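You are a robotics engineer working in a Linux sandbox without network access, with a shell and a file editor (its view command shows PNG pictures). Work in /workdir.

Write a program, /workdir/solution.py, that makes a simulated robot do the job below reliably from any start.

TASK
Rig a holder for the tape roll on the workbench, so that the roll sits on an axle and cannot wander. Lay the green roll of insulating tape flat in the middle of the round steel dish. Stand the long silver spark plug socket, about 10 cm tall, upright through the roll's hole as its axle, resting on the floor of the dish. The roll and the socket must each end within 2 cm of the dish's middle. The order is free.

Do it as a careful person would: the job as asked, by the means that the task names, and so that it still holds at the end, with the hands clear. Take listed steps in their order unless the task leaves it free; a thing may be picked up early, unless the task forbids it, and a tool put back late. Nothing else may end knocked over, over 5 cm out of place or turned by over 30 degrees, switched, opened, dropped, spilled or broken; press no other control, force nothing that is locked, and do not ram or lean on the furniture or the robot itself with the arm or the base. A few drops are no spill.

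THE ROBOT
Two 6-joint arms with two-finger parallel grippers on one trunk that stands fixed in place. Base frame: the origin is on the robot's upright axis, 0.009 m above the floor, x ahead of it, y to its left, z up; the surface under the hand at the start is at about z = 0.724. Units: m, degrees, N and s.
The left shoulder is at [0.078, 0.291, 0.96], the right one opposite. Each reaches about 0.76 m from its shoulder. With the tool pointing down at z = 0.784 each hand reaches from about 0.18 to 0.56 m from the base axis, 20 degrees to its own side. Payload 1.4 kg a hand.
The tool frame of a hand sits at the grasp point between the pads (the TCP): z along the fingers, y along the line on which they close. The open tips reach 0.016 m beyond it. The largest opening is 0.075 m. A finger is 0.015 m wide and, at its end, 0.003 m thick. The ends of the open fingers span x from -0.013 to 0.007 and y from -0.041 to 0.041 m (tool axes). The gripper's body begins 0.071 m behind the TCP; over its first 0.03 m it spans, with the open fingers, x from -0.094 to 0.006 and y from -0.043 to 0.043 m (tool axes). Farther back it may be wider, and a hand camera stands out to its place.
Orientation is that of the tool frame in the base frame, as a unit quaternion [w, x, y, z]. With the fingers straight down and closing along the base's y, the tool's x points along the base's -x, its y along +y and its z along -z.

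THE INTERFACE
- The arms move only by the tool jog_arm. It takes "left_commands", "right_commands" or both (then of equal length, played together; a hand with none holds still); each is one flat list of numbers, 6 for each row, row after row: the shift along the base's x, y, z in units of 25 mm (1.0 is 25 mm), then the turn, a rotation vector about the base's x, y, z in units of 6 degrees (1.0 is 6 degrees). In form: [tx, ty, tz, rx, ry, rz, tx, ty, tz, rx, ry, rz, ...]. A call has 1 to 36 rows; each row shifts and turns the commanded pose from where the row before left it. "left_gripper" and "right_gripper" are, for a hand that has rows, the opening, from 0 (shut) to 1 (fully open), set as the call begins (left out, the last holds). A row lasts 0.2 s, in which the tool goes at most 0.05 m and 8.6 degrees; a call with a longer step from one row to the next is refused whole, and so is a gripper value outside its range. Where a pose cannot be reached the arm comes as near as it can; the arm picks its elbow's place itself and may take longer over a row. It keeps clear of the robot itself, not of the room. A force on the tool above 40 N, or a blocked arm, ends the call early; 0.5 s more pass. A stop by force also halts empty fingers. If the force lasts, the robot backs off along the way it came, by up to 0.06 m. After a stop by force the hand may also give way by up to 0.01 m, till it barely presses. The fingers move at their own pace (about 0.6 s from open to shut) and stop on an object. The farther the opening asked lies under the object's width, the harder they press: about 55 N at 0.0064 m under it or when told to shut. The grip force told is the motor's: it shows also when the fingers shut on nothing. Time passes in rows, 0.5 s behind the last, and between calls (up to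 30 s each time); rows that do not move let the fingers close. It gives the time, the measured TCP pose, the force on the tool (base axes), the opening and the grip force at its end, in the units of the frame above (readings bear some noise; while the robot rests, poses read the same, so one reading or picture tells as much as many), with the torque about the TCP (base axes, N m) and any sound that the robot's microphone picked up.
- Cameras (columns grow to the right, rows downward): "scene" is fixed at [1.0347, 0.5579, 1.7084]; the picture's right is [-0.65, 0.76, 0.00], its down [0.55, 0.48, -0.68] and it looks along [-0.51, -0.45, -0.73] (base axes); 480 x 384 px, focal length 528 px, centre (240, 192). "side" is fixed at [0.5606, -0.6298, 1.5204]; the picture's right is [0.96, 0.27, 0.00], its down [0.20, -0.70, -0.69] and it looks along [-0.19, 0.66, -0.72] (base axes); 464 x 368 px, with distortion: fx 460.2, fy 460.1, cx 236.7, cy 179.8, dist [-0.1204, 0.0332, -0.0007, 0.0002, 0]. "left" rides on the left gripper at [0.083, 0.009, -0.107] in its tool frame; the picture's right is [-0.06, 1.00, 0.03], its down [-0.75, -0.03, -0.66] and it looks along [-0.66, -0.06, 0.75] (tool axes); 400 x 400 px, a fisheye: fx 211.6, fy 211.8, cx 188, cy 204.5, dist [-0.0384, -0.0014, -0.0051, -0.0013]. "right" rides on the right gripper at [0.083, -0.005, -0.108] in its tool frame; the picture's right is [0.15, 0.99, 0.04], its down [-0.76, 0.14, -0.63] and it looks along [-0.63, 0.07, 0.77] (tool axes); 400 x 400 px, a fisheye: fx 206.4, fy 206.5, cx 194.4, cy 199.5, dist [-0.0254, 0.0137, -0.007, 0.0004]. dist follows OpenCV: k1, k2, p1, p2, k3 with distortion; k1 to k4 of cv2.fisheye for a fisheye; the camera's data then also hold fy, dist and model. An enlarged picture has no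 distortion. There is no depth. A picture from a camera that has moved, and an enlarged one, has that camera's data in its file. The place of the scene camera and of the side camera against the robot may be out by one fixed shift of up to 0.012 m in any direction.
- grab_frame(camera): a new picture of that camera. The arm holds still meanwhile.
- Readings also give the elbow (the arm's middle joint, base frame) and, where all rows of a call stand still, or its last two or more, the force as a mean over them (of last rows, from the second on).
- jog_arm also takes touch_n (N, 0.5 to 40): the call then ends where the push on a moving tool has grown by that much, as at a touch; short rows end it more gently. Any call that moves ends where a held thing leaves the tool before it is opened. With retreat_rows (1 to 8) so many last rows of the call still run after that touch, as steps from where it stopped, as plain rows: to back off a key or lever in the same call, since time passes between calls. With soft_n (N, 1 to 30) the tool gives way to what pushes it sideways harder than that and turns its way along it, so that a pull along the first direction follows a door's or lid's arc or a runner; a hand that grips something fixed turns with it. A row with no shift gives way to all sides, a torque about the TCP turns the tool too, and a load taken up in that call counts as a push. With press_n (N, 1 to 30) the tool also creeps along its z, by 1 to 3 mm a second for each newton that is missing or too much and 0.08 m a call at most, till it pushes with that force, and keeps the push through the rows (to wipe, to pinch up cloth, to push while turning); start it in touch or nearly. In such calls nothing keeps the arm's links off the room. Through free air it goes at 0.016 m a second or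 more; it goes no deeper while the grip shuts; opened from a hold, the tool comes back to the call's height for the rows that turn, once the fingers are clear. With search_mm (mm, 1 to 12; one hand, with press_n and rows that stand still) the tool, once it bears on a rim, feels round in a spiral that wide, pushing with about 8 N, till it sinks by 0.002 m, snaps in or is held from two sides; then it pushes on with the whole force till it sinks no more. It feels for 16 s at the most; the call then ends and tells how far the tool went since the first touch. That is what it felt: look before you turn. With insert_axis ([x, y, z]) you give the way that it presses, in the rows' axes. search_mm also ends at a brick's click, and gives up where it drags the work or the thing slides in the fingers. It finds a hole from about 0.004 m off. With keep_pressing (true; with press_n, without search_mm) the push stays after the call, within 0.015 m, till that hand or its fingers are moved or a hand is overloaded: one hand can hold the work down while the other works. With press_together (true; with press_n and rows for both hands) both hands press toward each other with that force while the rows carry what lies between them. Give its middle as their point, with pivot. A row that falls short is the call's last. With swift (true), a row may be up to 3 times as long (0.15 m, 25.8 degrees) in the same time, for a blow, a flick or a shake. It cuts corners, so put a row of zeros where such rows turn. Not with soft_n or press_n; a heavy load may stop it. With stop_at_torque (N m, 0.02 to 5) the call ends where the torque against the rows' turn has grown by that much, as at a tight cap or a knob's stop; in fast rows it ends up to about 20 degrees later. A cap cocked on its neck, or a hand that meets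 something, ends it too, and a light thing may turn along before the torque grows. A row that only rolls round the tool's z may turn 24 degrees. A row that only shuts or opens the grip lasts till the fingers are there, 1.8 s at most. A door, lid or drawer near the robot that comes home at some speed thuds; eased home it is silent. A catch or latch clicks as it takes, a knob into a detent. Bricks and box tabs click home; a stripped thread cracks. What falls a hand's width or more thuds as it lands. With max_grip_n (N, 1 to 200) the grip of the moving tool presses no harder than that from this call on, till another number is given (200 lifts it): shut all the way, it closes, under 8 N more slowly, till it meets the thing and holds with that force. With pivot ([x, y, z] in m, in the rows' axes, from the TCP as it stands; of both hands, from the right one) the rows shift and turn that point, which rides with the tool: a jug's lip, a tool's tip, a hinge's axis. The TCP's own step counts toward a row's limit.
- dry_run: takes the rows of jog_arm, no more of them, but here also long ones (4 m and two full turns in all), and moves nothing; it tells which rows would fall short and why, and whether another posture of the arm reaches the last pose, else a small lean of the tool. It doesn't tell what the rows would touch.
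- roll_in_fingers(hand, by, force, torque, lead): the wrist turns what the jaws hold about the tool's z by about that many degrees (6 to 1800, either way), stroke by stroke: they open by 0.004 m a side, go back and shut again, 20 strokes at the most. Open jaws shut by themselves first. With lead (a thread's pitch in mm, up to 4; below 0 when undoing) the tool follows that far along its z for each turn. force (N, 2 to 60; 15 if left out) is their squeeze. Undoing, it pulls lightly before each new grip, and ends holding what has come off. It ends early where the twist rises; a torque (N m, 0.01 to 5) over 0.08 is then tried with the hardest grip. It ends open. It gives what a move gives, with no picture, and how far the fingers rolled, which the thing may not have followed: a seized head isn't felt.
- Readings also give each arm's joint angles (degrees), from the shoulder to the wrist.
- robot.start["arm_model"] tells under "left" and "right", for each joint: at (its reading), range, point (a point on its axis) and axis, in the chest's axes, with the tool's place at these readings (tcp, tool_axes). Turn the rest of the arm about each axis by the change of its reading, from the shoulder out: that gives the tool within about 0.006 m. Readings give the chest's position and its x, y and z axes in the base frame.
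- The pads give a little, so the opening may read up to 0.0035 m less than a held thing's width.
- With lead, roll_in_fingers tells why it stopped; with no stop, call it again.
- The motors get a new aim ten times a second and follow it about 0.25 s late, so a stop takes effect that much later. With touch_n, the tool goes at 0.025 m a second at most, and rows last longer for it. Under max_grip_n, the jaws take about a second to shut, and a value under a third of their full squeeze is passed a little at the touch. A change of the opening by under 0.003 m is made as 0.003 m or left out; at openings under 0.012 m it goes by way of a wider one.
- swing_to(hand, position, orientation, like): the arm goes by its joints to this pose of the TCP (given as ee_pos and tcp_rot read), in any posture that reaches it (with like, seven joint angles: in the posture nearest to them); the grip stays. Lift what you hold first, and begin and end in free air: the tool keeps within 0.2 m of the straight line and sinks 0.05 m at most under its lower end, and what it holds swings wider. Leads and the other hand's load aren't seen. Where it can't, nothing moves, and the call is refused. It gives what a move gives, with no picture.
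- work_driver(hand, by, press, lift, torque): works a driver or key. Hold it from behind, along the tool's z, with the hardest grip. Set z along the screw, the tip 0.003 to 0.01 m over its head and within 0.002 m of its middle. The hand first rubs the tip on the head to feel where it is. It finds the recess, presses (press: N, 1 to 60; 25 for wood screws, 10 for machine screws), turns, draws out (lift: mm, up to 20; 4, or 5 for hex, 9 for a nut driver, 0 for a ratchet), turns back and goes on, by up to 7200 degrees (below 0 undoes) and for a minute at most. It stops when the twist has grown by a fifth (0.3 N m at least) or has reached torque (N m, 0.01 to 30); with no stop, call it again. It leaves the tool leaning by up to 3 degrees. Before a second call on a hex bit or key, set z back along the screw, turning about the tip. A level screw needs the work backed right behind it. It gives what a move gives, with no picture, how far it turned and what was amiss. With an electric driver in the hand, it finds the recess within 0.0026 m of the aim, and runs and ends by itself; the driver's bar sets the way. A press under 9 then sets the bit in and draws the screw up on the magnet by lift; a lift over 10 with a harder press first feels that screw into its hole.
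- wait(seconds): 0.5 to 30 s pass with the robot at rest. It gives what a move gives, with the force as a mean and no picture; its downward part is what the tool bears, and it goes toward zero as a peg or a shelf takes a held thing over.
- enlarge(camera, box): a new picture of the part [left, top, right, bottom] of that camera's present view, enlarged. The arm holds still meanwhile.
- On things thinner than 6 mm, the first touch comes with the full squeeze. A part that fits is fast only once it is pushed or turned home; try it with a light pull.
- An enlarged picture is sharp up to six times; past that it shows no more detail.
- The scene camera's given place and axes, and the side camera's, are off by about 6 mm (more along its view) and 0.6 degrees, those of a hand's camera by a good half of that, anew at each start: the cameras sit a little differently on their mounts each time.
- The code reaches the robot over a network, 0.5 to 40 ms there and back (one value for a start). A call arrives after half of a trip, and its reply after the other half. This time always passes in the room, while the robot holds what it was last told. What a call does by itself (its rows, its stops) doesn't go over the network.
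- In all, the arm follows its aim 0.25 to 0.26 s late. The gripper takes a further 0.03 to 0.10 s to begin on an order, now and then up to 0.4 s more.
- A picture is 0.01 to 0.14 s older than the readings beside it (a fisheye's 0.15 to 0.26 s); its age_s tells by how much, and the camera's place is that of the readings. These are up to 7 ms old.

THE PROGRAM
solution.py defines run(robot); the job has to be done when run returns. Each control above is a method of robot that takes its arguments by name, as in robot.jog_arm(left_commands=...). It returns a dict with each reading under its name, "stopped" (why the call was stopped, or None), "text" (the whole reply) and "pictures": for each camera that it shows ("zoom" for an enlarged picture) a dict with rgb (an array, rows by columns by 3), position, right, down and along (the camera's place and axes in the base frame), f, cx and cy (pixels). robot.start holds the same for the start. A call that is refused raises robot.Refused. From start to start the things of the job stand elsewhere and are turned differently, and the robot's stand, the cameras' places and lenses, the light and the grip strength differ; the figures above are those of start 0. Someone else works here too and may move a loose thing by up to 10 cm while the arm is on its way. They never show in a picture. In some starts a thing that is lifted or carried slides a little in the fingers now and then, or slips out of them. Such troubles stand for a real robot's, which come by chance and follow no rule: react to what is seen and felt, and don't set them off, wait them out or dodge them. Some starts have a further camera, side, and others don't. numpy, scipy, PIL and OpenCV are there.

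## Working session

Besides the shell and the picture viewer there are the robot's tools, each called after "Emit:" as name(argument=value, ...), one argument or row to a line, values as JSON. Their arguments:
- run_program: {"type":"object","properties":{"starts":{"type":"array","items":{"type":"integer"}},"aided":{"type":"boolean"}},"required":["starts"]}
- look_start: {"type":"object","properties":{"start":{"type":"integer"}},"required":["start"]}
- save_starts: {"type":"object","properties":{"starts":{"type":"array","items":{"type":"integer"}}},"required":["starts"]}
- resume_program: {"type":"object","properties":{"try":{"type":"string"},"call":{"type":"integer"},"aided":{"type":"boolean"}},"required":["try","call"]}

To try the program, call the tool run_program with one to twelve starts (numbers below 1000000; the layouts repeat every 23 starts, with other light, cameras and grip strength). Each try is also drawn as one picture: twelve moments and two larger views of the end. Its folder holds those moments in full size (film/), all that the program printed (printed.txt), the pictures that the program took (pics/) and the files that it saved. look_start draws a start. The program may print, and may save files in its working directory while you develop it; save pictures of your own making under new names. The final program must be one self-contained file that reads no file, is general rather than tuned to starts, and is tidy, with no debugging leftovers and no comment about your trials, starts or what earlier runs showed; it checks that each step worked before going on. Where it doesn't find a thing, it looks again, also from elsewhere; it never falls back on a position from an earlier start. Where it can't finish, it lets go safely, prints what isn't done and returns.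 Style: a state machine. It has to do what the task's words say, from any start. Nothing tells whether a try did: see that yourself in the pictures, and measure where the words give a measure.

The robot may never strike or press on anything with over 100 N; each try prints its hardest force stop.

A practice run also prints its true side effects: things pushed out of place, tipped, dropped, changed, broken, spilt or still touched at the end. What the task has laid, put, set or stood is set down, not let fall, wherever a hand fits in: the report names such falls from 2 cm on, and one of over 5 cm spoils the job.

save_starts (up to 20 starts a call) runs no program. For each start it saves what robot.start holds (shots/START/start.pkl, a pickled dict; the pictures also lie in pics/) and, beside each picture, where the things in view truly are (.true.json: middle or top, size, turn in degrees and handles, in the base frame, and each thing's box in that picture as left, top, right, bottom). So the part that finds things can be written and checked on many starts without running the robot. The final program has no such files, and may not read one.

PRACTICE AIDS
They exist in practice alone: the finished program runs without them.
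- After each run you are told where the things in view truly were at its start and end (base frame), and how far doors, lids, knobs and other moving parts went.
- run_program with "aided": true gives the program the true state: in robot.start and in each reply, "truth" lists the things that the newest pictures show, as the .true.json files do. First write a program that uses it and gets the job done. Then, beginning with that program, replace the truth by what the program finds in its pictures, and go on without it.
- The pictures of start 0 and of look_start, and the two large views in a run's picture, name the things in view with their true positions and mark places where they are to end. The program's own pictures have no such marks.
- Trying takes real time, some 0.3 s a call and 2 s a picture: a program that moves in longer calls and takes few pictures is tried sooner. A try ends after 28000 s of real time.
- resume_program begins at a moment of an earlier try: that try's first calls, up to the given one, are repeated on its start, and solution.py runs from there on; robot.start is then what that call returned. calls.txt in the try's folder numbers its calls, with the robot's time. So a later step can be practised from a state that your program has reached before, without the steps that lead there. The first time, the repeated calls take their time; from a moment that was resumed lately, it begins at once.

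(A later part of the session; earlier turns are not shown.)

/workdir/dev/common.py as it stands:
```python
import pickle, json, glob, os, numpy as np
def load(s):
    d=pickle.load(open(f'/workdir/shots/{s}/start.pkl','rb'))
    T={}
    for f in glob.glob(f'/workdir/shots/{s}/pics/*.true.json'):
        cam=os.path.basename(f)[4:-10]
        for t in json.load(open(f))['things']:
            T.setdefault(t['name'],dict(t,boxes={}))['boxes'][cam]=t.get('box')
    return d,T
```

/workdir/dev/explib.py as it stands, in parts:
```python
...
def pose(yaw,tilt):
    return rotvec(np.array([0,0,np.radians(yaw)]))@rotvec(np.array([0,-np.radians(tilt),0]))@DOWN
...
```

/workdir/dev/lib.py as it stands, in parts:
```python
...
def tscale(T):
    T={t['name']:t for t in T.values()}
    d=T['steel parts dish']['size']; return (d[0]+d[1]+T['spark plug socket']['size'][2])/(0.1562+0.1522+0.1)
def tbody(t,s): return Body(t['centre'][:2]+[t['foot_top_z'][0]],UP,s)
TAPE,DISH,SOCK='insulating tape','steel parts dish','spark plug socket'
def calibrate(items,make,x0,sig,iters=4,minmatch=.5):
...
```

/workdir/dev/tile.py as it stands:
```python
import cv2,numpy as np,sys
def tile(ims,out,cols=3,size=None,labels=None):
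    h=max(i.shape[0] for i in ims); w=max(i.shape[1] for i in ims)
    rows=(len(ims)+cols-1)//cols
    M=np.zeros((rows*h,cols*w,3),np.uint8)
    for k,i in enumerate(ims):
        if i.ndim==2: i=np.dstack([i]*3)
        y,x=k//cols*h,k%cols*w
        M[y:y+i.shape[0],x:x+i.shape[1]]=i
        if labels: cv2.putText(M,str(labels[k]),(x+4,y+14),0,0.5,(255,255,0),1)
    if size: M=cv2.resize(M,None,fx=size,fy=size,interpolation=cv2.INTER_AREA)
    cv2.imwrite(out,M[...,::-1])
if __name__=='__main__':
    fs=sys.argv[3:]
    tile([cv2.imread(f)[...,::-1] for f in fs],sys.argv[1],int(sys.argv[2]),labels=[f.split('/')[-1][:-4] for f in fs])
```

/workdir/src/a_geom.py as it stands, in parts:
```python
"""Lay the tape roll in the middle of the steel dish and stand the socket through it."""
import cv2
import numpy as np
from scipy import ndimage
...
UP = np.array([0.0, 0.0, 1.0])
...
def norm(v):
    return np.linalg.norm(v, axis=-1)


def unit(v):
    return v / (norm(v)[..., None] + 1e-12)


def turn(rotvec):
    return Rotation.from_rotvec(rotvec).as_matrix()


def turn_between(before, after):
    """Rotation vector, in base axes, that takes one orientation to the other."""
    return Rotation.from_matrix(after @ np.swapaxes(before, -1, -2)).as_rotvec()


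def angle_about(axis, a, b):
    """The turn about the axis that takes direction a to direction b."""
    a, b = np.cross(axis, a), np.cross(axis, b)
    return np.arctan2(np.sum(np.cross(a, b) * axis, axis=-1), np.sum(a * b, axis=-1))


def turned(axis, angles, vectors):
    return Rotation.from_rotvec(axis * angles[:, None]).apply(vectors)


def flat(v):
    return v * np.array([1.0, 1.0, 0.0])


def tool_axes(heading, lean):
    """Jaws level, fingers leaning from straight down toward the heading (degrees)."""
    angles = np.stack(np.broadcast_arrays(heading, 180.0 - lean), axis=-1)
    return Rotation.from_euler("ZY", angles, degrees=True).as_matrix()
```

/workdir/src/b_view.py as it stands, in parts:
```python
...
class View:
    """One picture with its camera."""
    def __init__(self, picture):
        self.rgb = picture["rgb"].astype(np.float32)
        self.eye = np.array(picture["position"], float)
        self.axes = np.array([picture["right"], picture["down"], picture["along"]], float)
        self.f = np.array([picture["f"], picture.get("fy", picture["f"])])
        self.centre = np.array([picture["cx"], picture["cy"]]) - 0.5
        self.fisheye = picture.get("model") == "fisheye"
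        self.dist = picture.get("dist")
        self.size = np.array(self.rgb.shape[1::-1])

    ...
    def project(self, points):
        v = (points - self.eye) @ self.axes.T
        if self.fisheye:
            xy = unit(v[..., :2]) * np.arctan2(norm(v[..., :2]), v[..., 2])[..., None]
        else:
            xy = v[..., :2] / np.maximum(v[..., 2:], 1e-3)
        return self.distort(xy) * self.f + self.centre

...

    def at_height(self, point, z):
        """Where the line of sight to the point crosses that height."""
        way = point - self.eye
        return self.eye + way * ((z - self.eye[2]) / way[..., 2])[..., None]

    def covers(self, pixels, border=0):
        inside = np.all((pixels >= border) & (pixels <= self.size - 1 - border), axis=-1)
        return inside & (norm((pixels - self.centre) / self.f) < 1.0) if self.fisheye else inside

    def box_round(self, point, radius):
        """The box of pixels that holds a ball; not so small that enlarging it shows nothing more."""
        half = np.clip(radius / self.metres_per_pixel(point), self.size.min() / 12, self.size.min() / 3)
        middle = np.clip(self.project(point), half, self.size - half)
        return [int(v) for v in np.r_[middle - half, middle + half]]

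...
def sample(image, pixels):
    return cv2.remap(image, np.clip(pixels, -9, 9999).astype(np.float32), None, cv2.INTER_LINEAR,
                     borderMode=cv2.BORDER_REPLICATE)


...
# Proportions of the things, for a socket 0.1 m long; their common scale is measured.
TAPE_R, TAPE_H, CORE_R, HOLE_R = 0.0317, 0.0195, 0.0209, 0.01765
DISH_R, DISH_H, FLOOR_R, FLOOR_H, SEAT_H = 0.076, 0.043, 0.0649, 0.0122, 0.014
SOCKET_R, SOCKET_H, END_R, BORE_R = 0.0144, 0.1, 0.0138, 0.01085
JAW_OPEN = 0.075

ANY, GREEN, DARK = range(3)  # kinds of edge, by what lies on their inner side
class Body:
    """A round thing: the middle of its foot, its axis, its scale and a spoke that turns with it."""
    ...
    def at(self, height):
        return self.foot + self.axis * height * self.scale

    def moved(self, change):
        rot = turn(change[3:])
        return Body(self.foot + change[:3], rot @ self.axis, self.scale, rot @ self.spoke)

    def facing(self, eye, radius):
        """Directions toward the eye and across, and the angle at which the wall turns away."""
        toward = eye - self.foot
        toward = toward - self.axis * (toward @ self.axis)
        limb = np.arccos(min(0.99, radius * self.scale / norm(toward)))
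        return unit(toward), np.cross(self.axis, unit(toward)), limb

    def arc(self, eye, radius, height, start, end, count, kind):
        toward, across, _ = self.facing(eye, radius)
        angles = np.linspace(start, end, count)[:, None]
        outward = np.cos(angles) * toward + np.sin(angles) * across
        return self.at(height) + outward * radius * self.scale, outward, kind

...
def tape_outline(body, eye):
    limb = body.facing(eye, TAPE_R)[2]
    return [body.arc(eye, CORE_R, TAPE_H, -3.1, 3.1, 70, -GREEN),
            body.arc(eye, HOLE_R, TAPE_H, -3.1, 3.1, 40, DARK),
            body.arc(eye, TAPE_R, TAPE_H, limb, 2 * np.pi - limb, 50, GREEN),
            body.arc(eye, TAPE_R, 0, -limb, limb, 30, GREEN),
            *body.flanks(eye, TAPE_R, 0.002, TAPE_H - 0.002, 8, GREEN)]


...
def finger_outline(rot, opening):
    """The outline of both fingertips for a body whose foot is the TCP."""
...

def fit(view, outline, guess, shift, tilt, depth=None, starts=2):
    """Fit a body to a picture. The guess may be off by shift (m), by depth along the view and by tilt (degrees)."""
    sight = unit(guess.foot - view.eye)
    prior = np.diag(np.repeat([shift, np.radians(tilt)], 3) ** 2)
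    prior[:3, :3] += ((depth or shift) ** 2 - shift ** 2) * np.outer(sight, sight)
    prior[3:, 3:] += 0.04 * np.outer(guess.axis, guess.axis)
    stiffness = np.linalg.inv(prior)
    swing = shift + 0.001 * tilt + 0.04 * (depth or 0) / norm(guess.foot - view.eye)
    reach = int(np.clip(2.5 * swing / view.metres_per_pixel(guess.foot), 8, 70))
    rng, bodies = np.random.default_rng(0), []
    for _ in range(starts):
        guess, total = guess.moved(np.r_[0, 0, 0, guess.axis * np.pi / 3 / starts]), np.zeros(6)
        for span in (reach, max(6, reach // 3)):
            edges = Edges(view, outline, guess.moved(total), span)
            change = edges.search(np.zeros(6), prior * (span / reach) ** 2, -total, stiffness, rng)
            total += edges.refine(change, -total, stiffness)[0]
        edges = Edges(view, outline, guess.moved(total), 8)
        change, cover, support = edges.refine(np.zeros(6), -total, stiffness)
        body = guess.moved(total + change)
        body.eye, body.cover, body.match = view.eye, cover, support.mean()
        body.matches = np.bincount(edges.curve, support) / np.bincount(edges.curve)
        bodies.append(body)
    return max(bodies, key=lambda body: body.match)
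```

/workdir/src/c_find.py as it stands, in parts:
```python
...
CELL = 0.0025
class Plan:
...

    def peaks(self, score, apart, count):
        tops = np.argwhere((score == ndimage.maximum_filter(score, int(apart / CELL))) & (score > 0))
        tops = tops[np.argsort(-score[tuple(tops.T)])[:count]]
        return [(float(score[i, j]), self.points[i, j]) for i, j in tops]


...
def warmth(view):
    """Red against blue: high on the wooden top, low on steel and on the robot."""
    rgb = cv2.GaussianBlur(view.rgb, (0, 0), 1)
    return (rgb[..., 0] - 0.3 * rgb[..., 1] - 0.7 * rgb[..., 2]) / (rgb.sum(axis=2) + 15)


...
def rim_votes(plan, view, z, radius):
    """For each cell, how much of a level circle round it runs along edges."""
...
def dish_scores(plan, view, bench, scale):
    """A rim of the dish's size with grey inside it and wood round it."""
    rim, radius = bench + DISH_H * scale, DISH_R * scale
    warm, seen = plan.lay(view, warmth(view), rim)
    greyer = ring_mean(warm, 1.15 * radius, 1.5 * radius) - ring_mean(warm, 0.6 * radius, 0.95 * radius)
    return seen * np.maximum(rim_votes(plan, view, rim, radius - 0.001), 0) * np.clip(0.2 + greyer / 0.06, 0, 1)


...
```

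View /workdir/dev/t.png

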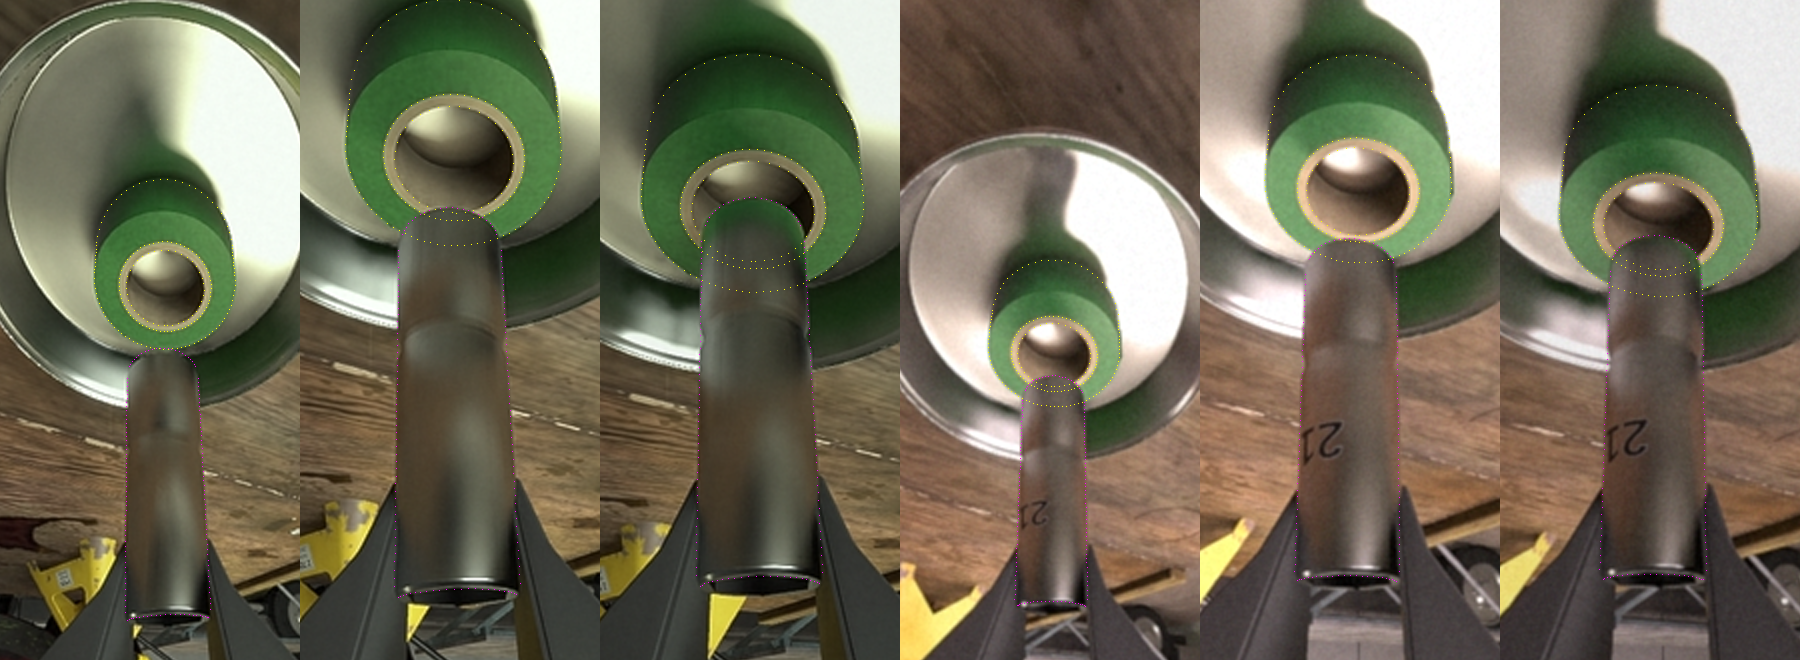

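```bash
cd /workdir && python - <<'E'
p='src/a_geom.py'; s=open(p).read()
s=s.replace("import cv2\n","from collections import namedtuple\nfrom enum import Enum, auto\n\nimport cv2\n")
s=s.replace('''def tool_axes(''','''def apart(a, b):
    """Distance as seen from above."""
    return norm(flat(a - b))


def at_height(eye, point, z):
    """Where the line of sight to the point crosses that height."""
    return eye + (point - eye) * (z - eye[2]) / (point[2] - eye[2])


def tool_axes(''')
open(p,'w').write(s)

p='src/b_view.py'; s=open(p).read()
a=s.index('    def at_height'); b=s.index('    def covers'); s=s[:a]+s[b:]
a=s.index('TAPE_R, TAPE_H'); b=s.index('SOCKET_R, SOCKET_H')
s=s[:a]+'''TAPE_R, TAPE_H, CORE_R, HOLE_R = 0.0322, 0.0198, 0.02123, 0.01793
DISH_R, DISH_H, FLOOR_R, FLOOR_H, SEAT_H = 0.0778, 0.0435, 0.0664, 0.012, 0.014
'''+s[b:]
s=s.replace("JAW_OPEN = 0.075\n","BENCH_H = 0.7875\n")
s=s.replace('''            body.arc(eye, TAPE_R, 0, -limb, limb, 30, GREEN),
''','''            body.arc(eye, TAPE_R, TAPE_H, -limb, limb, 30, ANY),
            body.arc(eye, TAPE_R, 0, -limb, limb, 20, GREEN),
''')
s=s.replace('''    def facing(self''','''    def carried(self, pos, rot):
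        """From the axes of a tool at that pose to the base's."""
        return Body(pos + rot @ self.foot, rot @ self.axis, self.scale)

    def gripped(self, pos, rot):
        """From the base's axes to those of a tool at that pose."""
        return self.carried(-pos @ rot, rot.T)

    def facing(self''')
open(p,'w').write(s)

p='src/c_find.py'; s=open(p).read()
s=s.replace("def peaks(self, score, apart, count)","def peaks(self, score, spacing, count)").replace("int(apart / CELL)","int(spacing / CELL)")
s=s.replace('''    return seen * np.maximum(rim_votes(plan, view, rim, radius - 0.001), 0) * np.clip(0.2 + greyer / 0.06, 0, 1)
''','''    votes = rim_votes(plan, view, rim, radius - 0.002) + 0.5 * rim_votes(plan, view, bench + FLOOR_H * scale, FLOOR_R * scale)
    return seen * np.maximum(votes, 0) * np.clip(0.2 + greyer / 0.06, 0, 1)
''')
s+='''def is_tape(body, view):
    return body.match > 0.42 and body.matches[0] > 0.45


def is_dish(body, view):
    """Rim and floor are there, and the floor is steel like the wall, not dark oil in a tub."""
    floor, wall = (np.median(sample(view.rgb, view.project(body.arc(view.eye, r, h, 2, 4.3, 40, ANY)[0])[None]))
                   for r, h in ((0.6 * FLOOR_R, FLOOR_H), (0.92 * DISH_R, 0.65 * DISH_H)))
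    return body.matches[0] > 0.45 and body.matches[1] > 0.3 and floor > 0.5 * wall


def is_socket(body, view):
    return body.match > 0.38 and body.matches[-6:].mean() > 0.65


Kind = namedtuple("Kind", "name radius height weight scores outline passes")
TAPE = Kind("tape roll", TAPE_R, TAPE_H, 0.3, tape_scores, tape_outline, is_tape)
DISH = Kind("dish", DISH_R, DISH_H, None, dish_scores, dish_outline, is_dish)
SOCKET = Kind("socket", SOCKET_R, SOCKET_H, 1.8, socket_scores, socket_outline, is_socket)


class Camera:
    """A camera that can search for a thing and measure it."""

    TILT = 0.7  # degrees by which its axes may be off
    LEVELS = (0.0,)  # heights to try, against the expected one

    def __init__(self, robot, name):
        self.robot, self.name = robot, name
        self.first_picture = robot.start["pictures"][name]
        self.offset = np.zeros(3)  # its told place against the place that agrees with the things

    def placed(self, picture):
        view = View(picture)
        view.eye = view.eye - self.offset
        return view

    def steady(self):
        """Wait until a picture will agree with the readings."""

    def frame(self):
        self.steady()
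        return self.placed(self.robot.grab_frame(camera=self.name)["pictures"][self.name])

    def zoom(self, point, radius):
        self.steady()
        box = self.placed(self.first_picture).box_round(point, radius)
        return self.placed(self.robot.enlarge(camera=self.name, box=box)["pictures"]["zoom"])

    def measure(self, kind, guesses, view=None, depth=0.012):
        """The thing at one of these guesses, or None."""
        view = view or self.zoom(guesses[0].at(kind.height / 2), np.hypot(kind.radius, kind.height / 2) + 0.025)
        fits = [fit(view, kind.outline, guess, 0.005, self.TILT, depth) for guess in guesses]
        return max((body for body in fits if kind.passes(body, view)), key=lambda body: body.match, default=None)

    def search(self, kind, plan, floor, scale, tries, depth=0.012):
        """The thing at one of the likeliest places of the plan, or None."""
        view = self.frame()
        ranked = sorted(((score, Body(place + z * UP, UP, scale)) for z in np.add(floor, self.LEVELS)
                         for score, place in plan.peaks(kind.scores(plan, view, z, scale), 0.03 + kind.radius, tries)),
                        key=lambda entry: -entry[0])
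        guesses = [guess for _, guess in ranked]
        for _ in range(tries):
            if not guesses:
                break
            top = guesses[0].at(kind.height)
            alike = [g for g in guesses if norm(at_height(view.eye, g.at(kind.height), top[2]) - top) < kind.radius]
            body = self.measure(kind, alike[:4], depth=depth)
            if body:
                return body
            guesses = [g for g in guesses if g not in alike]
        return None


'''
open(p,'w').write(s)
E
sed -i 's/def fit(view, outline, guess, shift, tilt, depth=None, starts=2)/def fit(view, outline, guess, shift, tilt, depth=None, starts=3)/' src/b_view.py
cat > src/d_hand.py <<'E'
# ---------------------------------------------------------------- arms

JAW_OPEN = 0.075

# Balls that enclose fingers, gripper, wrist and camera stalk: x, y (to either side), z in tool axes, and radius.
HAND_BALLS = np.array([
    (0.0, 0.040, 0.008, 0.008), (-0.006, 0.041, -0.015, 0.013), (-0.012, 0.040, -0.045, 0.020),
    (-0.050, 0.040, -0.055, 0.022), (-0.006, 0.062, -0.070, 0.014), (-0.045, 0.058, -0.075, 0.018),
    (-0.080, 0.058, -0.075, 0.018), (-0.015, 0.025, -0.088, 0.025), (-0.044, 0.0, -0.120, 0.040),
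    (-0.044, 0.0, -0.170, 0.040), (-0.044, 0.0, -0.220, 0.050), (0.020, 0.005, -0.125, 0.013),
    (0.045, 0.005, -0.122, 0.013), (0.070, 0.005, -0.120, 0.013)])


class Trouble(Exception):
    """A step has not worked; the state machine looks again and plans anew."""


class Hand(Camera):
    """One arm with its camera. Its poses are the readings as corrected by what that camera has seen."""

    TILT = 3.0
    LEVELS = np.linspace(-0.036, 0.036, 7)
    JOINTS = [0, 1, 3, 4, 5, 6]
    PLAY = np.radians([0.2, 0.7, 0.4, 0.4, 0.2, 0.25])  # lead that a joint needs to overcome its friction
    STIFFNESS = np.array([80.0, 80.0, 80.0, 10.0, 10.0, 10.0])  # N m per radian

    def __init__(self, robot, name):
        super().__init__(robot, name)
        self.reading, self.at_rest = robot.start, True
        model = robot.start["arm_model"][name]
        chest, axes = np.array(robot.start["chest position"]), np.array(robot.start["chest axes"])
        self.q_model = np.radians(model["at"])[self.JOINTS]
        self.limits = np.radians(model["range"])[self.JOINTS]
        self.pivots = chest + np.array(model["point"])[self.JOINTS] @ axes
        self.hinges = unit(np.array(model["axis"])[self.JOINTS] @ axes)
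        self.p_model = chest + np.array(model["tcp"]) @ axes
        self.r_model = Rotation.from_matrix((np.array(model["tool_axes"]) @ axes).T).as_matrix()
        self.base = self.pivots[0]
        self.skew = np.eye(3)  # the true hand against its reading, in tool axes
        self.lead = np.zeros(6)  # the joints' command against their reading
        self.slack, self.trim = np.zeros(6), np.zeros(6)  # its parts for friction and for what else resists
        self.load = 0.0
        first = View(self.first_picture)
        fingers = fit(first, finger_outline(self.rot, self.opening), Body(self.pos), 0.003, 0.01)
        self.lens = (first.eye - (fingers.foot if fingers.match > 0.45 else self.pos)) @ self.rot
        self.lens_axes = first.axes @ self.rot
        self.balls = np.vstack([HAND_BALLS, HAND_BALLS * [1, -1, 1, 1], np.r_[self.lens - 0.014 * self.lens_axes[2], 0.014]])

    @property
    def pos(self):
        return self.reading[self.name + "_ee_pos"] - self.offset

    @property
    def rot(self):
        return Rotation.from_quat(np.roll(self.reading[self.name + "_tcp_rot"], -1)).as_matrix() @ self.skew

    @property
    def opening(self):
        return self.reading[self.name + "_opening"]

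    def heading_to(self, point):
        way = point - self.base
        return np.degrees(np.arctan2(way[..., 1], way[..., 0]))

    def hang(self, rot):
        """How far the hand's lowest point lies under the TCP."""
        return np.max(self.balls[:, 3] - rot[..., 2, :] @ self.balls[:, :3].T, axis=-1)

    def placed(self, picture):
        view = View(picture)
        view.eye, view.axes = self.pos + self.rot @ self.lens, self.lens_axes @ self.rot.T
        return view

    def steady(self):
        if not self.at_rest:
            self.reading, self.at_rest = self.robot.wait(seconds=0.5), True

    def forward(self, q):
        """TCP places and orientations for rows of joint angles, and each joint's lever for a weight."""
        rot, shift = np.tile(np.eye(3), (len(q), 1, 1)), np.zeros((len(q), 3))
        pivots, hinges = [], []
        for j in range(6):
            pivots.append(rot @ self.pivots[j] + shift)
            hinges.append(rot @ self.hinges[j])
            step = turn(hinges[j] * (q[:, j] - self.q_model[j])[:, None])
            rot, shift = step @ rot, np.einsum("nij,nj->ni", step, shift - pivots[j]) + pivots[j]
        pos = rot @ self.p_model + shift
        levers = np.cross(hinges, pos - np.array(pivots))[..., 2].T
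        return pos - self.offset, rot @ self.r_model @ self.skew, levers

    def inverse(self, pos, rot):
        """Joint angles for rows of poses, and the reach (m) that each leaves to spare."""
        yaw, pitch, _, _, swing, roll = self.hinges
        base, shoulder, elbow, wrist, fork, flange = self.pivots
        knuckle = flange + roll * ((fork - flange) @ roll)
        change = rot @ self.skew.T @ self.r_model.T
        reach = pos + self.offset + change @ (knuckle - self.p_model) - base
        heading = angle_about(yaw, knuckle - base, reach)
        roll_now, swing_rolled, reach = (turned(yaw, -heading, v) for v in (change @ roll, change @ swing, reach))
        swing_now = unit(np.cross(pitch, roll_now)) * np.sign(swing @ np.cross(pitch, roll))
        dip = angle_about(pitch, swing, swing_now)
        span = base + reach + turned(pitch, dip, wrist - knuckle) - shoulder
        upper, fore = elbow - shoulder, wrist - elbow
        cosine = (norm(span) ** 2 - upper @ upper - fore @ fore) / (2 * norm(upper) * norm(fore))
        bend = np.arccos(np.clip(cosine, -1, 1)) - angle_about(pitch, upper, fore)
        lift = angle_about(pitch, upper + turned(pitch, bend, fore), span)
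        q = self.q_model + np.stack([heading, lift, bend, dip - lift - bend,
                                     angle_about(swing_now, turned(pitch, dip, roll), roll_now),
                                     angle_about(roll_now, swing_now, swing_rolled)], axis=1)
        q = (q + np.pi) % (2 * np.pi) - np.pi
        room = np.minimum(q - self.limits[:, 0], self.limits[:, 1] - q).min(axis=1)
        return q, np.minimum(norm(upper) + norm(fore) - 0.009 - norm(span), 0.15 * (room - 0.06))

    def jog(self, rows, **options):
        options[self.name + "_commands"] = [float(x) for x in np.ravel(rows)]
        self.reading, self.at_rest = self.robot.jog_arm(**options), False
        reason = self.reading["stopped"] or next((key for key in self.reading if "out of reach" in key), None)
        if reason:
            self.lead, self.slack, self.trim = np.zeros((3, 6))
            raise Trouble(f"the {self.name} arm stopped short: {reason}")

    def move(self, pos, rot, speed=0.15):
        """One eased move round the shoulder. Each joint is led by its play and by its sag under the load."""
        sweep = angle_about(UP, self.pos - self.base, pos - self.base)
        back = turn(-sweep * UP)
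        twist = turn_between(self.rot, back @ rot)
        count = int(1 + max(norm(pos - self.pos) / (0.2 * speed), np.degrees(norm(twist) + abs(sweep)) / 5))
        ease = (1 - np.cos(np.linspace(0, np.pi, count + 1))) / 2
        spokes = np.outer(1 - ease, self.pos - self.base) + np.outer(ease, back @ (pos - self.base))
        path, spare = self.inverse(self.base + turned(UP, sweep * ease, spokes),
                                   turn(np.outer(sweep * ease, UP)) @ turn(np.outer(ease, twist)) @ self.rot)
        if spare[-1] < -0.003:
            raise Trouble(f"the {self.name} arm cannot reach there")
        bias = self.trim + self.load * self.forward(path)[2] / self.STIFFNESS
        bias += np.outer(1 - ease, self.lead - self.slack - bias[0])
        leads = [self.lead]
        for way, extra in zip(np.diff(path, axis=0), bias[1:]):
            self.slack = self.slack + np.minimum(way ** 2 / 2e-5, 1) * (np.sign(way) * self.PLAY - self.slack)
            leads.append(self.slack + extra)
        places, axes, _ = self.forward(path + leads)
        rows = np.hstack([np.diff(places, axis=0) / 0.025, np.degrees(turn_between(axes[:-1], axes[1:])) / 6])
        parts = 1 + np.maximum(norm(rows[:, :3]) / 1.95, norm(rows[:, 3:]) / 1.4).astype(int)
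        rows = np.repeat(rows / parts[:, None], parts, axis=0)
        for first in range(0, len(rows), 36):
            self.jog(rows[first:first + 36])
        short = path[-1] - self.inverse(self.pos[None], self.rot[None])[0][0]
        self.lead = leads[-1] + short
        slack = np.clip(self.slack + short, -self.PLAY, self.PLAY)
        slack += 0.6 * (self.slack - slack) * (np.abs(path[-1] - path[0] - short) > np.radians(0.15))
        self.slack, self.trim = slack, self.trim + self.slack + short - slack

    def settle(self, pos, rot, across=0.0015, tries=4):
        """Move, and correct until the hand is that near as seen from above."""
        for _ in range(tries):
            self.move(pos, rot)
            if apart(pos, self.pos) < across and abs(pos[2] - self.pos[2]) < 0.005:
                break

    def lower(self, pos, rot):
        """Go down in short steps until there or until something bears the hand; tell the height that is left."""
        stalls = 0
        for _ in range(40):
            gap = self.pos[2] - pos[2]
            if gap < 0.001 or stalls == (2 if gap < 0.035 else 3):
                break
            self.move(self.within_reach(pos + UP * max(gap - 0.007, -0.001), rot), rot)
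            stalls = stalls + 1 if self.pos[2] - pos[2] > gap - 0.0012 else 0
        return self.pos[2] - pos[2]

    def within_reach(self, pos, rot):
        """The nearest place toward the shoulder that the hand reaches in this orientation."""
        places = pos + np.outer(np.arange(0, 0.2, 0.001), unit(flat(self.base - pos)))
        return places[np.argmax(self.inverse(places, np.tile(rot, (len(places), 1, 1)))[1] > -0.002)]

    def grip(self, opening, load=0.0, **options):
        """Open or shut the jaws, and from now on reckon with that load."""
        self.jog(np.zeros((7, 6)), **{self.name + "_gripper": opening}, **options)
        self.load, self.trim = load, np.zeros(6)


E
sed -i "s/^TAPE,DISH,SOCK='insulating tape','steel parts dish','spark plug socket'/NT,ND,NS='insulating tape','steel parts dish','spark plug socket'/" dev/lib.py
python - <<'E'
import sys; sys.path.insert(0,'/workdir/dev')
from lib import *
r=[]
for s in os.listdir('/workdir/shots'):
    d,T=load(s); r.append((T[ND]['foot_top_z'][0]/tscale(T),T[NT]['size'][0]/tscale(T)))
print(np.mean(r,0),np.std(r,0),np.min(r,0),np.max(r,0))
E
```

```text
[0.787  0.0646] [0.0052 0.0003] [0.7791 0.064 ] [0.8006 0.0652]
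```

```bash
cd /workdir && sed -i 's/        self.rgb = picture\["rgb"\].astype(np.float32)/        self.picture, self.rgb = picture, picture["rgb"].astype(np.float32)/' src/b_view.py && sed -i 's/^BENCH_H = 0.7875/BENCH_H = 0.787/' src/b_view.py && sed -i 's/^        self.load = 0.0$/        self.load = 0.0\n        self.home = (self.pos, self.rot)/' src/d_hand.py && cat > src/e_plan.py <<'E'
# ---------------------------------------------------------------- choosing arm, lean and heading

SHELF = np.array([0.18, 0.425, 0.865])  # front, half width and top of the shelf that bears the arms
LEANS, SWINGS = np.arange(0.0, 63, 2), np.arange(-90.0, 91, 6)
TILTS = np.arange(0.0, 11, 2)  # by which the roll may be tipped as it is laid down
RELAY = 1.2  # the cost of handling a thing twice

Job = namedtuple("Job", "cost kind hand onward spot")  # onward: the goal's cost for each lean; spot: None for the dish


def cheapest(jobs):
    return min(jobs, key=lambda job: job.cost)


def without(things, *kinds):
    return {kind: body for kind, body in things.items() if kind not in kinds}


def room_at(points, things):
    """Distance from each point to the nearest thing or to the robot's shelf."""
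    gaps = [norm(np.maximum(np.abs(points) - SHELF, 0)) - 0.008]
    for kind, body in things.items():
        beside, above = apart(points, body.foot) - kind.radius * body.scale, points[..., 2] - body.at(kind.height)[2]
        gaps.append(np.hypot(np.maximum(beside, 0), np.maximum(above, 0)))
    return np.min(gaps, axis=0)


def strain(hand, pos, rot, things):
    """The cost of each pose in a grid of leans by swings: it grows as reach or room run out."""
    shape, pos, rot = pos.shape[:2], pos.reshape(-1, 3), rot.reshape(-1, 3, 3)
    balls = pos[:, None] + hand.balls[:, :3] @ np.swapaxes(rot, 1, 2)
    room = np.min(np.minimum(room_at(balls, things), apart(balls, hand.base) - 0.06) - hand.balls[:, 3], axis=1)
    spare, spare_above = (hand.inverse(pos + rise * UP, rot)[1] for rise in (0.0, 0.08))
    lack = np.maximum(1 - np.array([spare, spare_above, room]) / 0.035, 0) ** 2
    cost = [1, 0.3, 1] @ lack + 200 * np.maximum(-spare, 0) + 400 * np.maximum(0.008 - room, 0)
    return cost.reshape(shape) + 0.3 * (SWINGS / 90) ** 2


def grasps(hand, kind, body, things):
    """Places, orientations and costs of the grasps on an upright thing, leans by swings."""
    rot = tool_axes(hand.heading_to(body.foot) + SWINGS, LEANS[:, None])
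    if kind is TAPE:
        height = hand.hang(rot) + 0.004
        pos = body.foot + height[..., None] * UP - flat(0.008 * rot[..., 2])
        tips = height + rot[..., 2, :] @ [0.006, 0, 0.014]
        shallow = (np.maximum(tips - 0.005, 0) / 0.005) ** 2
    else:
        pos, shallow = body.at(SOCKET_H - 0.022) - flat(0.004 * rot[..., 2]), 0
    return pos, rot, strain(hand, pos, rot, things) + shallow + 0.15 * ((LEANS[:, None] - 28) / 30) ** 2


def lean_costs(hand, kind, body, things):
    return grasps(hand, kind, body, without(things, kind))[2].min(axis=1)


def pick_costs(hand, kind, things):
    return lean_costs(hand, kind, things[kind], things)


def dish_costs(hand, kind, things):
    """For each lean of the grasp, the cost of bringing the thing to the dish's middle."""
    dish = things[DISH]
    costs = lean_costs(hand, kind, Body(dish.at(SEAT_H), UP, dish.scale), without(things, DISH, TAPE))
    if kind is SOCKET:
        return costs
    return np.min([np.interp(LEANS + tilt, LEANS, costs) + 0.06 * tilt for tilt in TILTS], axis=0)


def bare_spots(view, things):
    """Places among the things, and so on the bench, with how much of each is not seen to be bare wood."""
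    a, b, c = (things[kind].foot for kind in (DISH, TAPE, SOCKET))
    spots = np.array([a + flat(u * (b - a) + v * (c - a)) / 8 + [ahead, 0, 0]
                      for u in range(9) for v in range(9 - u) for ahead in (0.0, 0.06)])
    disc = np.vstack([turned(UP, np.arange(12) * np.pi / 6, [r, 0, 0]) for r in (0.015, 0.03, 0.045)])
    warm = sample(warmth(view), view.project(spots[:, None] + disc))
    return list(zip(spots, np.mean(warm < 0.4 * np.median(warm), axis=1)))


def plan_job(kind, hands, things, view):
    """The next carry on the cheapest way to bring that thing into the dish."""
    def carry(kind, starts, ends, spot=None):
        return cheapest(Job(np.min(a + b), kind, hand, b, spot) for hand, a, b in zip(hands, starts, ends))

    def direct(things):
        return carry(kind, *([costs(hand, kind, things) for hand in hands] for costs in (pick_costs, dish_costs)))

    def at_best(things):
        ends = (min(costs(hand, kind, things).min() for hand in hands) for costs in (pick_costs, dish_costs))
        return min(direct(things).cost, sum(ends) + RELAY)

    def detours(moved, rest):
        starts = [pick_costs(hand, moved, things) for hand in hands]
        for spot, clutter in bare_spots(view, things):
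            if room_at(spot, without(things, moved)) > moved.radius + 0.03:
                then = {**things, moved: Body(spot, UP, things[moved].scale)}
                job = carry(moved, starts, [pick_costs(hand, moved, then) for hand in hands], spot)
                yield job._replace(cost=job.cost + RELAY + 2 * clutter + rest(then))

    best = direct(things)
    if best.cost > RELAY:
        best = cheapest([best, *detours(kind, lambda then: direct(then).cost)])
    if kind is TAPE and best.cost > at_best(without(things, SOCKET)) + 2 * RELAY:
        best = cheapest([best, *detours(SOCKET, lambda then: at_best(then) + RELAY)])
    return best


E
cat > dev/p1.py <<'E'
import sys,time; sys.path.insert(0,'/workdir/dev')
from lib import *
from multiprocessing import Pool
class R: pass
def desc(h,kind,body,things,i):
    pos,rot,c=grasps(h,kind,body,things); j=c[i].argmin(); p,r=pos[i,j],rot[i,j]
    b=p+h.balls[:,:3]@r.T; room=np.min(np.minimum(room_at(b,things),apart(b,h.base)-.06)-h.balls[:,3])
    return f"sw{SWINGS[j]:+.0f} sp{h.inverse(p[None],r[None])[1][0]*1000:.0f} rm{room*1000:.0f}"
def job(s):
    d,T=load(s); r=R(); r.start=d; H=[Hand(r,x) for x in('left','right')]; sc=tscale(T); v=View(d['pictures']['scene'])
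    th={k:tbody(T[n],sc) for k,n in((TAPE,NT),(DISH,ND),(SOCKET,NS))}; out=[]; t=time.time()
    for kind in(TAPE,SOCKET):
        for n in range(5):
            j=plan_job(kind,H,th,v); i=np.argmin(pick_costs(j.hand,j.kind,th)+j.onward)
            to=Body(th[DISH].at(SEAT_H) if j.spot is None else j.spot,UP,sc)
            out.append(f"{j.kind.name[0]}{j.hand.name[0].upper()} c{j.cost:.1f} l{LEANS[i]:.0f} [{desc(j.hand,j.kind,th[j.kind],without(th,j.kind),i)}]>{'' if j.spot is None else j.spot[:2].round(2)}[{desc(j.hand,j.kind,to,without(th,j.kind,*([DISH,TAPE] if j.spot is None else [])),i)}]")
            th[j.kind]=to
            if j.spot is None: break
    return f"{s} {time.time()-t:.1f}s "+' | '.join(out)
if __name__=='__main__':
    print('\n'.join(Pool(2).map(job,range(23))))
E
OMP_NUM_THREADS=1 python dev/p1.py
```

```text
multiprocessing.pool.RemoteTraceback: 
"""
Traceback (most recent call last):
  File "/workdir/dev/p1.py", line 14, in job
    j=plan_job(kind,H,th,v); i=np.argmin(pick_costs(j.hand,j.kind,th)+j.onward)
  File "/workdir/src/e_plan.py", line 99, in plan_job
    best = direct(things)
  File "/workdir/src/e_plan.py", line 85, in direct
    return carry(kind, *([costs(hand, kind, things) for hand in hands] for costs in (pick_costs, dish_costs)))
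  File "/workdir/src/e_plan.py", line 85, in <genexpr>
    return carry(kind, *([costs(hand, kind, things) for hand in hands] for costs in (pick_costs, dish_costs)))
                          ~~~~~^^^^^^^^^^^^^^^^^^^^
  File "/workdir/src/e_plan.py", line 57, in pick_costs
    return lean_costs(hand, kind, things[kind], things)
  File "/workdir/src/e_plan.py", line 53, in lean_costs
    return grasps(hand, kind, body, without(things, kind))[2].min(axis=1)
           ~~~~~~^^^^^^^^^^^^^^^^^^^^^^^^^^^^^^^^^^^^^^^^^
  File "/workdir/src/e_plan.py", line 41, in grasps
    rot = tool_axes(hand.heading_to(body.foot) + SWINGS, LEANS[:, None])
  File "/workdir/src/a_geom.py", line 59, in tool_axes
    return Rotation.from_euler("ZY", angles, degrees=True).as_matrix()
           ~~~~~~~~~~~~~~~~~~~^^^^^^^^^^^^^^^^^^^^^^^^^^^^
  File "scipy/spatial/transform/_rotation.pyx", line 1428, in scipy.spatial.transform._rotation.Rotation.from_euler
  File "scipy/spatial/transform/_rotation.pyx", line 541, in scipy.spatial.transform._rotation._format_angles
ValueError: Expected `angles` to be at most 2-dimensional with width equal to number of axes specified, got (32, 31, 2) for shape
"""

The above exception was the direct cause of the following exception:

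Traceback (most recent call last):
  File "/workdir/dev/p1.py", line 21, in <module>
    print('\n'.join(Pool(2).map(job,range(23))))
                    ~~~~~~~~~~~^^^^^^^^^^^^^^^
ValueError: Expected `angles` to be at most 2-dimensional with width equal to number of axes specified, got (32, 31, 2) for shape
```

```bash
cd /workdir && python - <<'E'
p='src/a_geom.py'; s=open(p).read()
s=s.replace('''Rotation.from_euler("ZY", angles, degrees=True).as_matrix()''','''Rotation.from_euler("ZY", angles.reshape(-1, 2), degrees=True).as_matrix().reshape(*angles.shape[:-1], 3, 3)''')
open(p,'w').write(s)
E
OMP_NUM_THREADS=1 python dev/p1.py 2>&1 | tail -25
```

```text
0 0.1s tL c0.0 l38 [sw-18 sp59 rm46]>[sw+0 sp41 rm178] | sL c0.1 l42 [sw+0 sp116 rm50]>[sw+0 sp50 rm282]
1 0.1s tL c1.2 l54 [sw+0 sp28 rm96]>[sw+0 sp7 rm42] | sL c0.4 l62 [sw+0 sp124 rm53]>[sw+0 sp28 rm315]
2 0.1s tL c0.0 l38 [sw+0 sp149 rm82]>[sw+0 sp40 rm82] | sL c0.1 l42 [sw+0 sp112 rm112]>[sw+0 sp48 rm311]
3 0.2s tL c0.1 l46 [sw+6 sp39 rm31]>[sw+0 sp105 rm84] | sL c0.0 l38 [sw+0 sp134 rm72]>[sw+0 sp58 rm269]
4 0.2s tR c0.1 l48 [sw+0 sp149 rm34]>[sw+0 sp52 rm118] | sL c0.0 l40 [sw+0 sp63 rm75]>[sw+0 sp133 rm133]
5 0.2s tL c0.0 l32 [sw+24 sp148 rm31]>[sw+0 sp57 rm34] | sL c0.0 l38 [sw+0 sp144 rm43]>[sw+0 sp66 rm250]
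6 0.1s tR c0.4 l52 [sw+12 sp121 rm34]>[sw+0 sp27 rm117] | sR c0.4 l62 [sw+0 sp125 rm119]>[sw+0 sp48 rm307]
7 0.1s tR c0.0 l36 [sw+0 sp51 rm38]>[sw+0 sp55 rm247] | sR c0.1 l40 [sw+0 sp109 rm53]>[sw+0 sp56 rm286]
8 0.1s tL c0.0 l28 [sw+0 sp149 rm67]>[sw-12 sp103 rm44] | sL c0.0 l28 [sw+0 sp122 rm54]>[sw+0 sp84 rm196]
9 0.2s tL c0.3 l52 [sw+0 sp160 rm79]>[sw+0 sp28 rm73] | sL c0.4 l60 [sw+0 sp115 rm107]>[sw+0 sp45 rm319]
10 1.2s tR c2.2 l52 [sw+0 sp3 rm84]>[sw+0 sp15 rm36] | sL c0.0 l32 [sw+0 sp144 rm51]>[sw+0 sp65 rm243]
11 1.8s tL c0.3 l18 [sw-36 sp61 rm18]>[sw+0 sp39 rm182] | sL c1.9 l0 [sw+0 sp81 rm13]>[0.43 0.46][sw+0 sp79 rm50] | sL c0.0 l28 [sw+0 sp134 rm48]>[sw+0 sp76 rm207]
12 0.1s tL c0.0 l30 [sw+0 sp57 rm118]>[sw+0 sp128 rm129] | sL c0.0 l28 [sw+0 sp89 rm102]>[sw+0 sp94 rm185]
13 0.2s tL c0.1 l48 [sw+0 sp126 rm65]>[sw+0 sp33 rm43] | sL c0.2 l50 [sw+0 sp124 rm46]>[sw+0 sp39 rm319]
14 0.2s tR c0.6 l52 [sw+0 sp104 rm110]>[sw+0 sp16 rm59] | sL c0.0 l28 [sw+0 sp56 rm80]>[sw+0 sp89 rm222]
15 0.1s tL c0.0 l28 [sw+0 sp128 rm80]>[sw+0 sp64 rm160] | sL c0.0 l26 [sw+24 sp76 rm32]>[sw+0 sp51 rm216]
16 0.1s tR c0.4 l52 [sw+0 sp100 rm125]>[sw+0 sp22 rm32] | sL c0.0 l28 [sw+0 sp154 rm75]>[sw+0 sp121 rm183]
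17 3.6s tR c4.1 l28 [sw+0 sp143 rm176]>[ 0.55 -0.11][sw+0 sp84 rm57] | tL c2.9 l52 [sw+0 sp56 rm39]>[sw+0 sp-4 rm56] | sL c0.6 l62 [sw+0 sp129 rm63]>[sw+0 sp23 rm328]
18 2.7s tR c1.4 l44 [sw+0 sp40 rm124]>[0.6  0.01][sw+0 sp41 rm36] | tL c0.1 l48 [sw-12 sp65 rm34]>[sw+0 sp34 rm160] | sL c0.2 l52 [sw+0 sp131 rm137]>[sw+0 sp43 rm330]
19 3.1s tR c2.0 l52 [sw+0 sp19 rm87]>[ 0.57 -0.02][sw+0 sp118 rm48] | tL c0.1 l42 [sw+24 sp47 rm31]>[sw+0 sp93 rm235] | sL c0.4 l60 [sw+0 sp40 rm162]>[sw+0 sp146 rm242]
20 0.1s tR c0.5 l52 [sw+0 sp75 rm38]>[sw+0 sp20 rm101] | sR c0.3 l58 [sw+0 sp139 rm97]>[sw+0 sp34 rm304]
21 0.2s tL c0.4 l24 [sw-42 sp58 rm19]>[sw+0 sp38 rm203] | sL c0.1 l34 [sw-60 sp73 rm35]>[sw+0 sp65 rm212]
22 0.1s tL c0.0 l34 [sw+0 sp52 rm87]>[sw+0 sp44 rm83] | sL c0.0 l38 [sw+0 sp76 rm64]>[sw+0 sp53 rm279]
```

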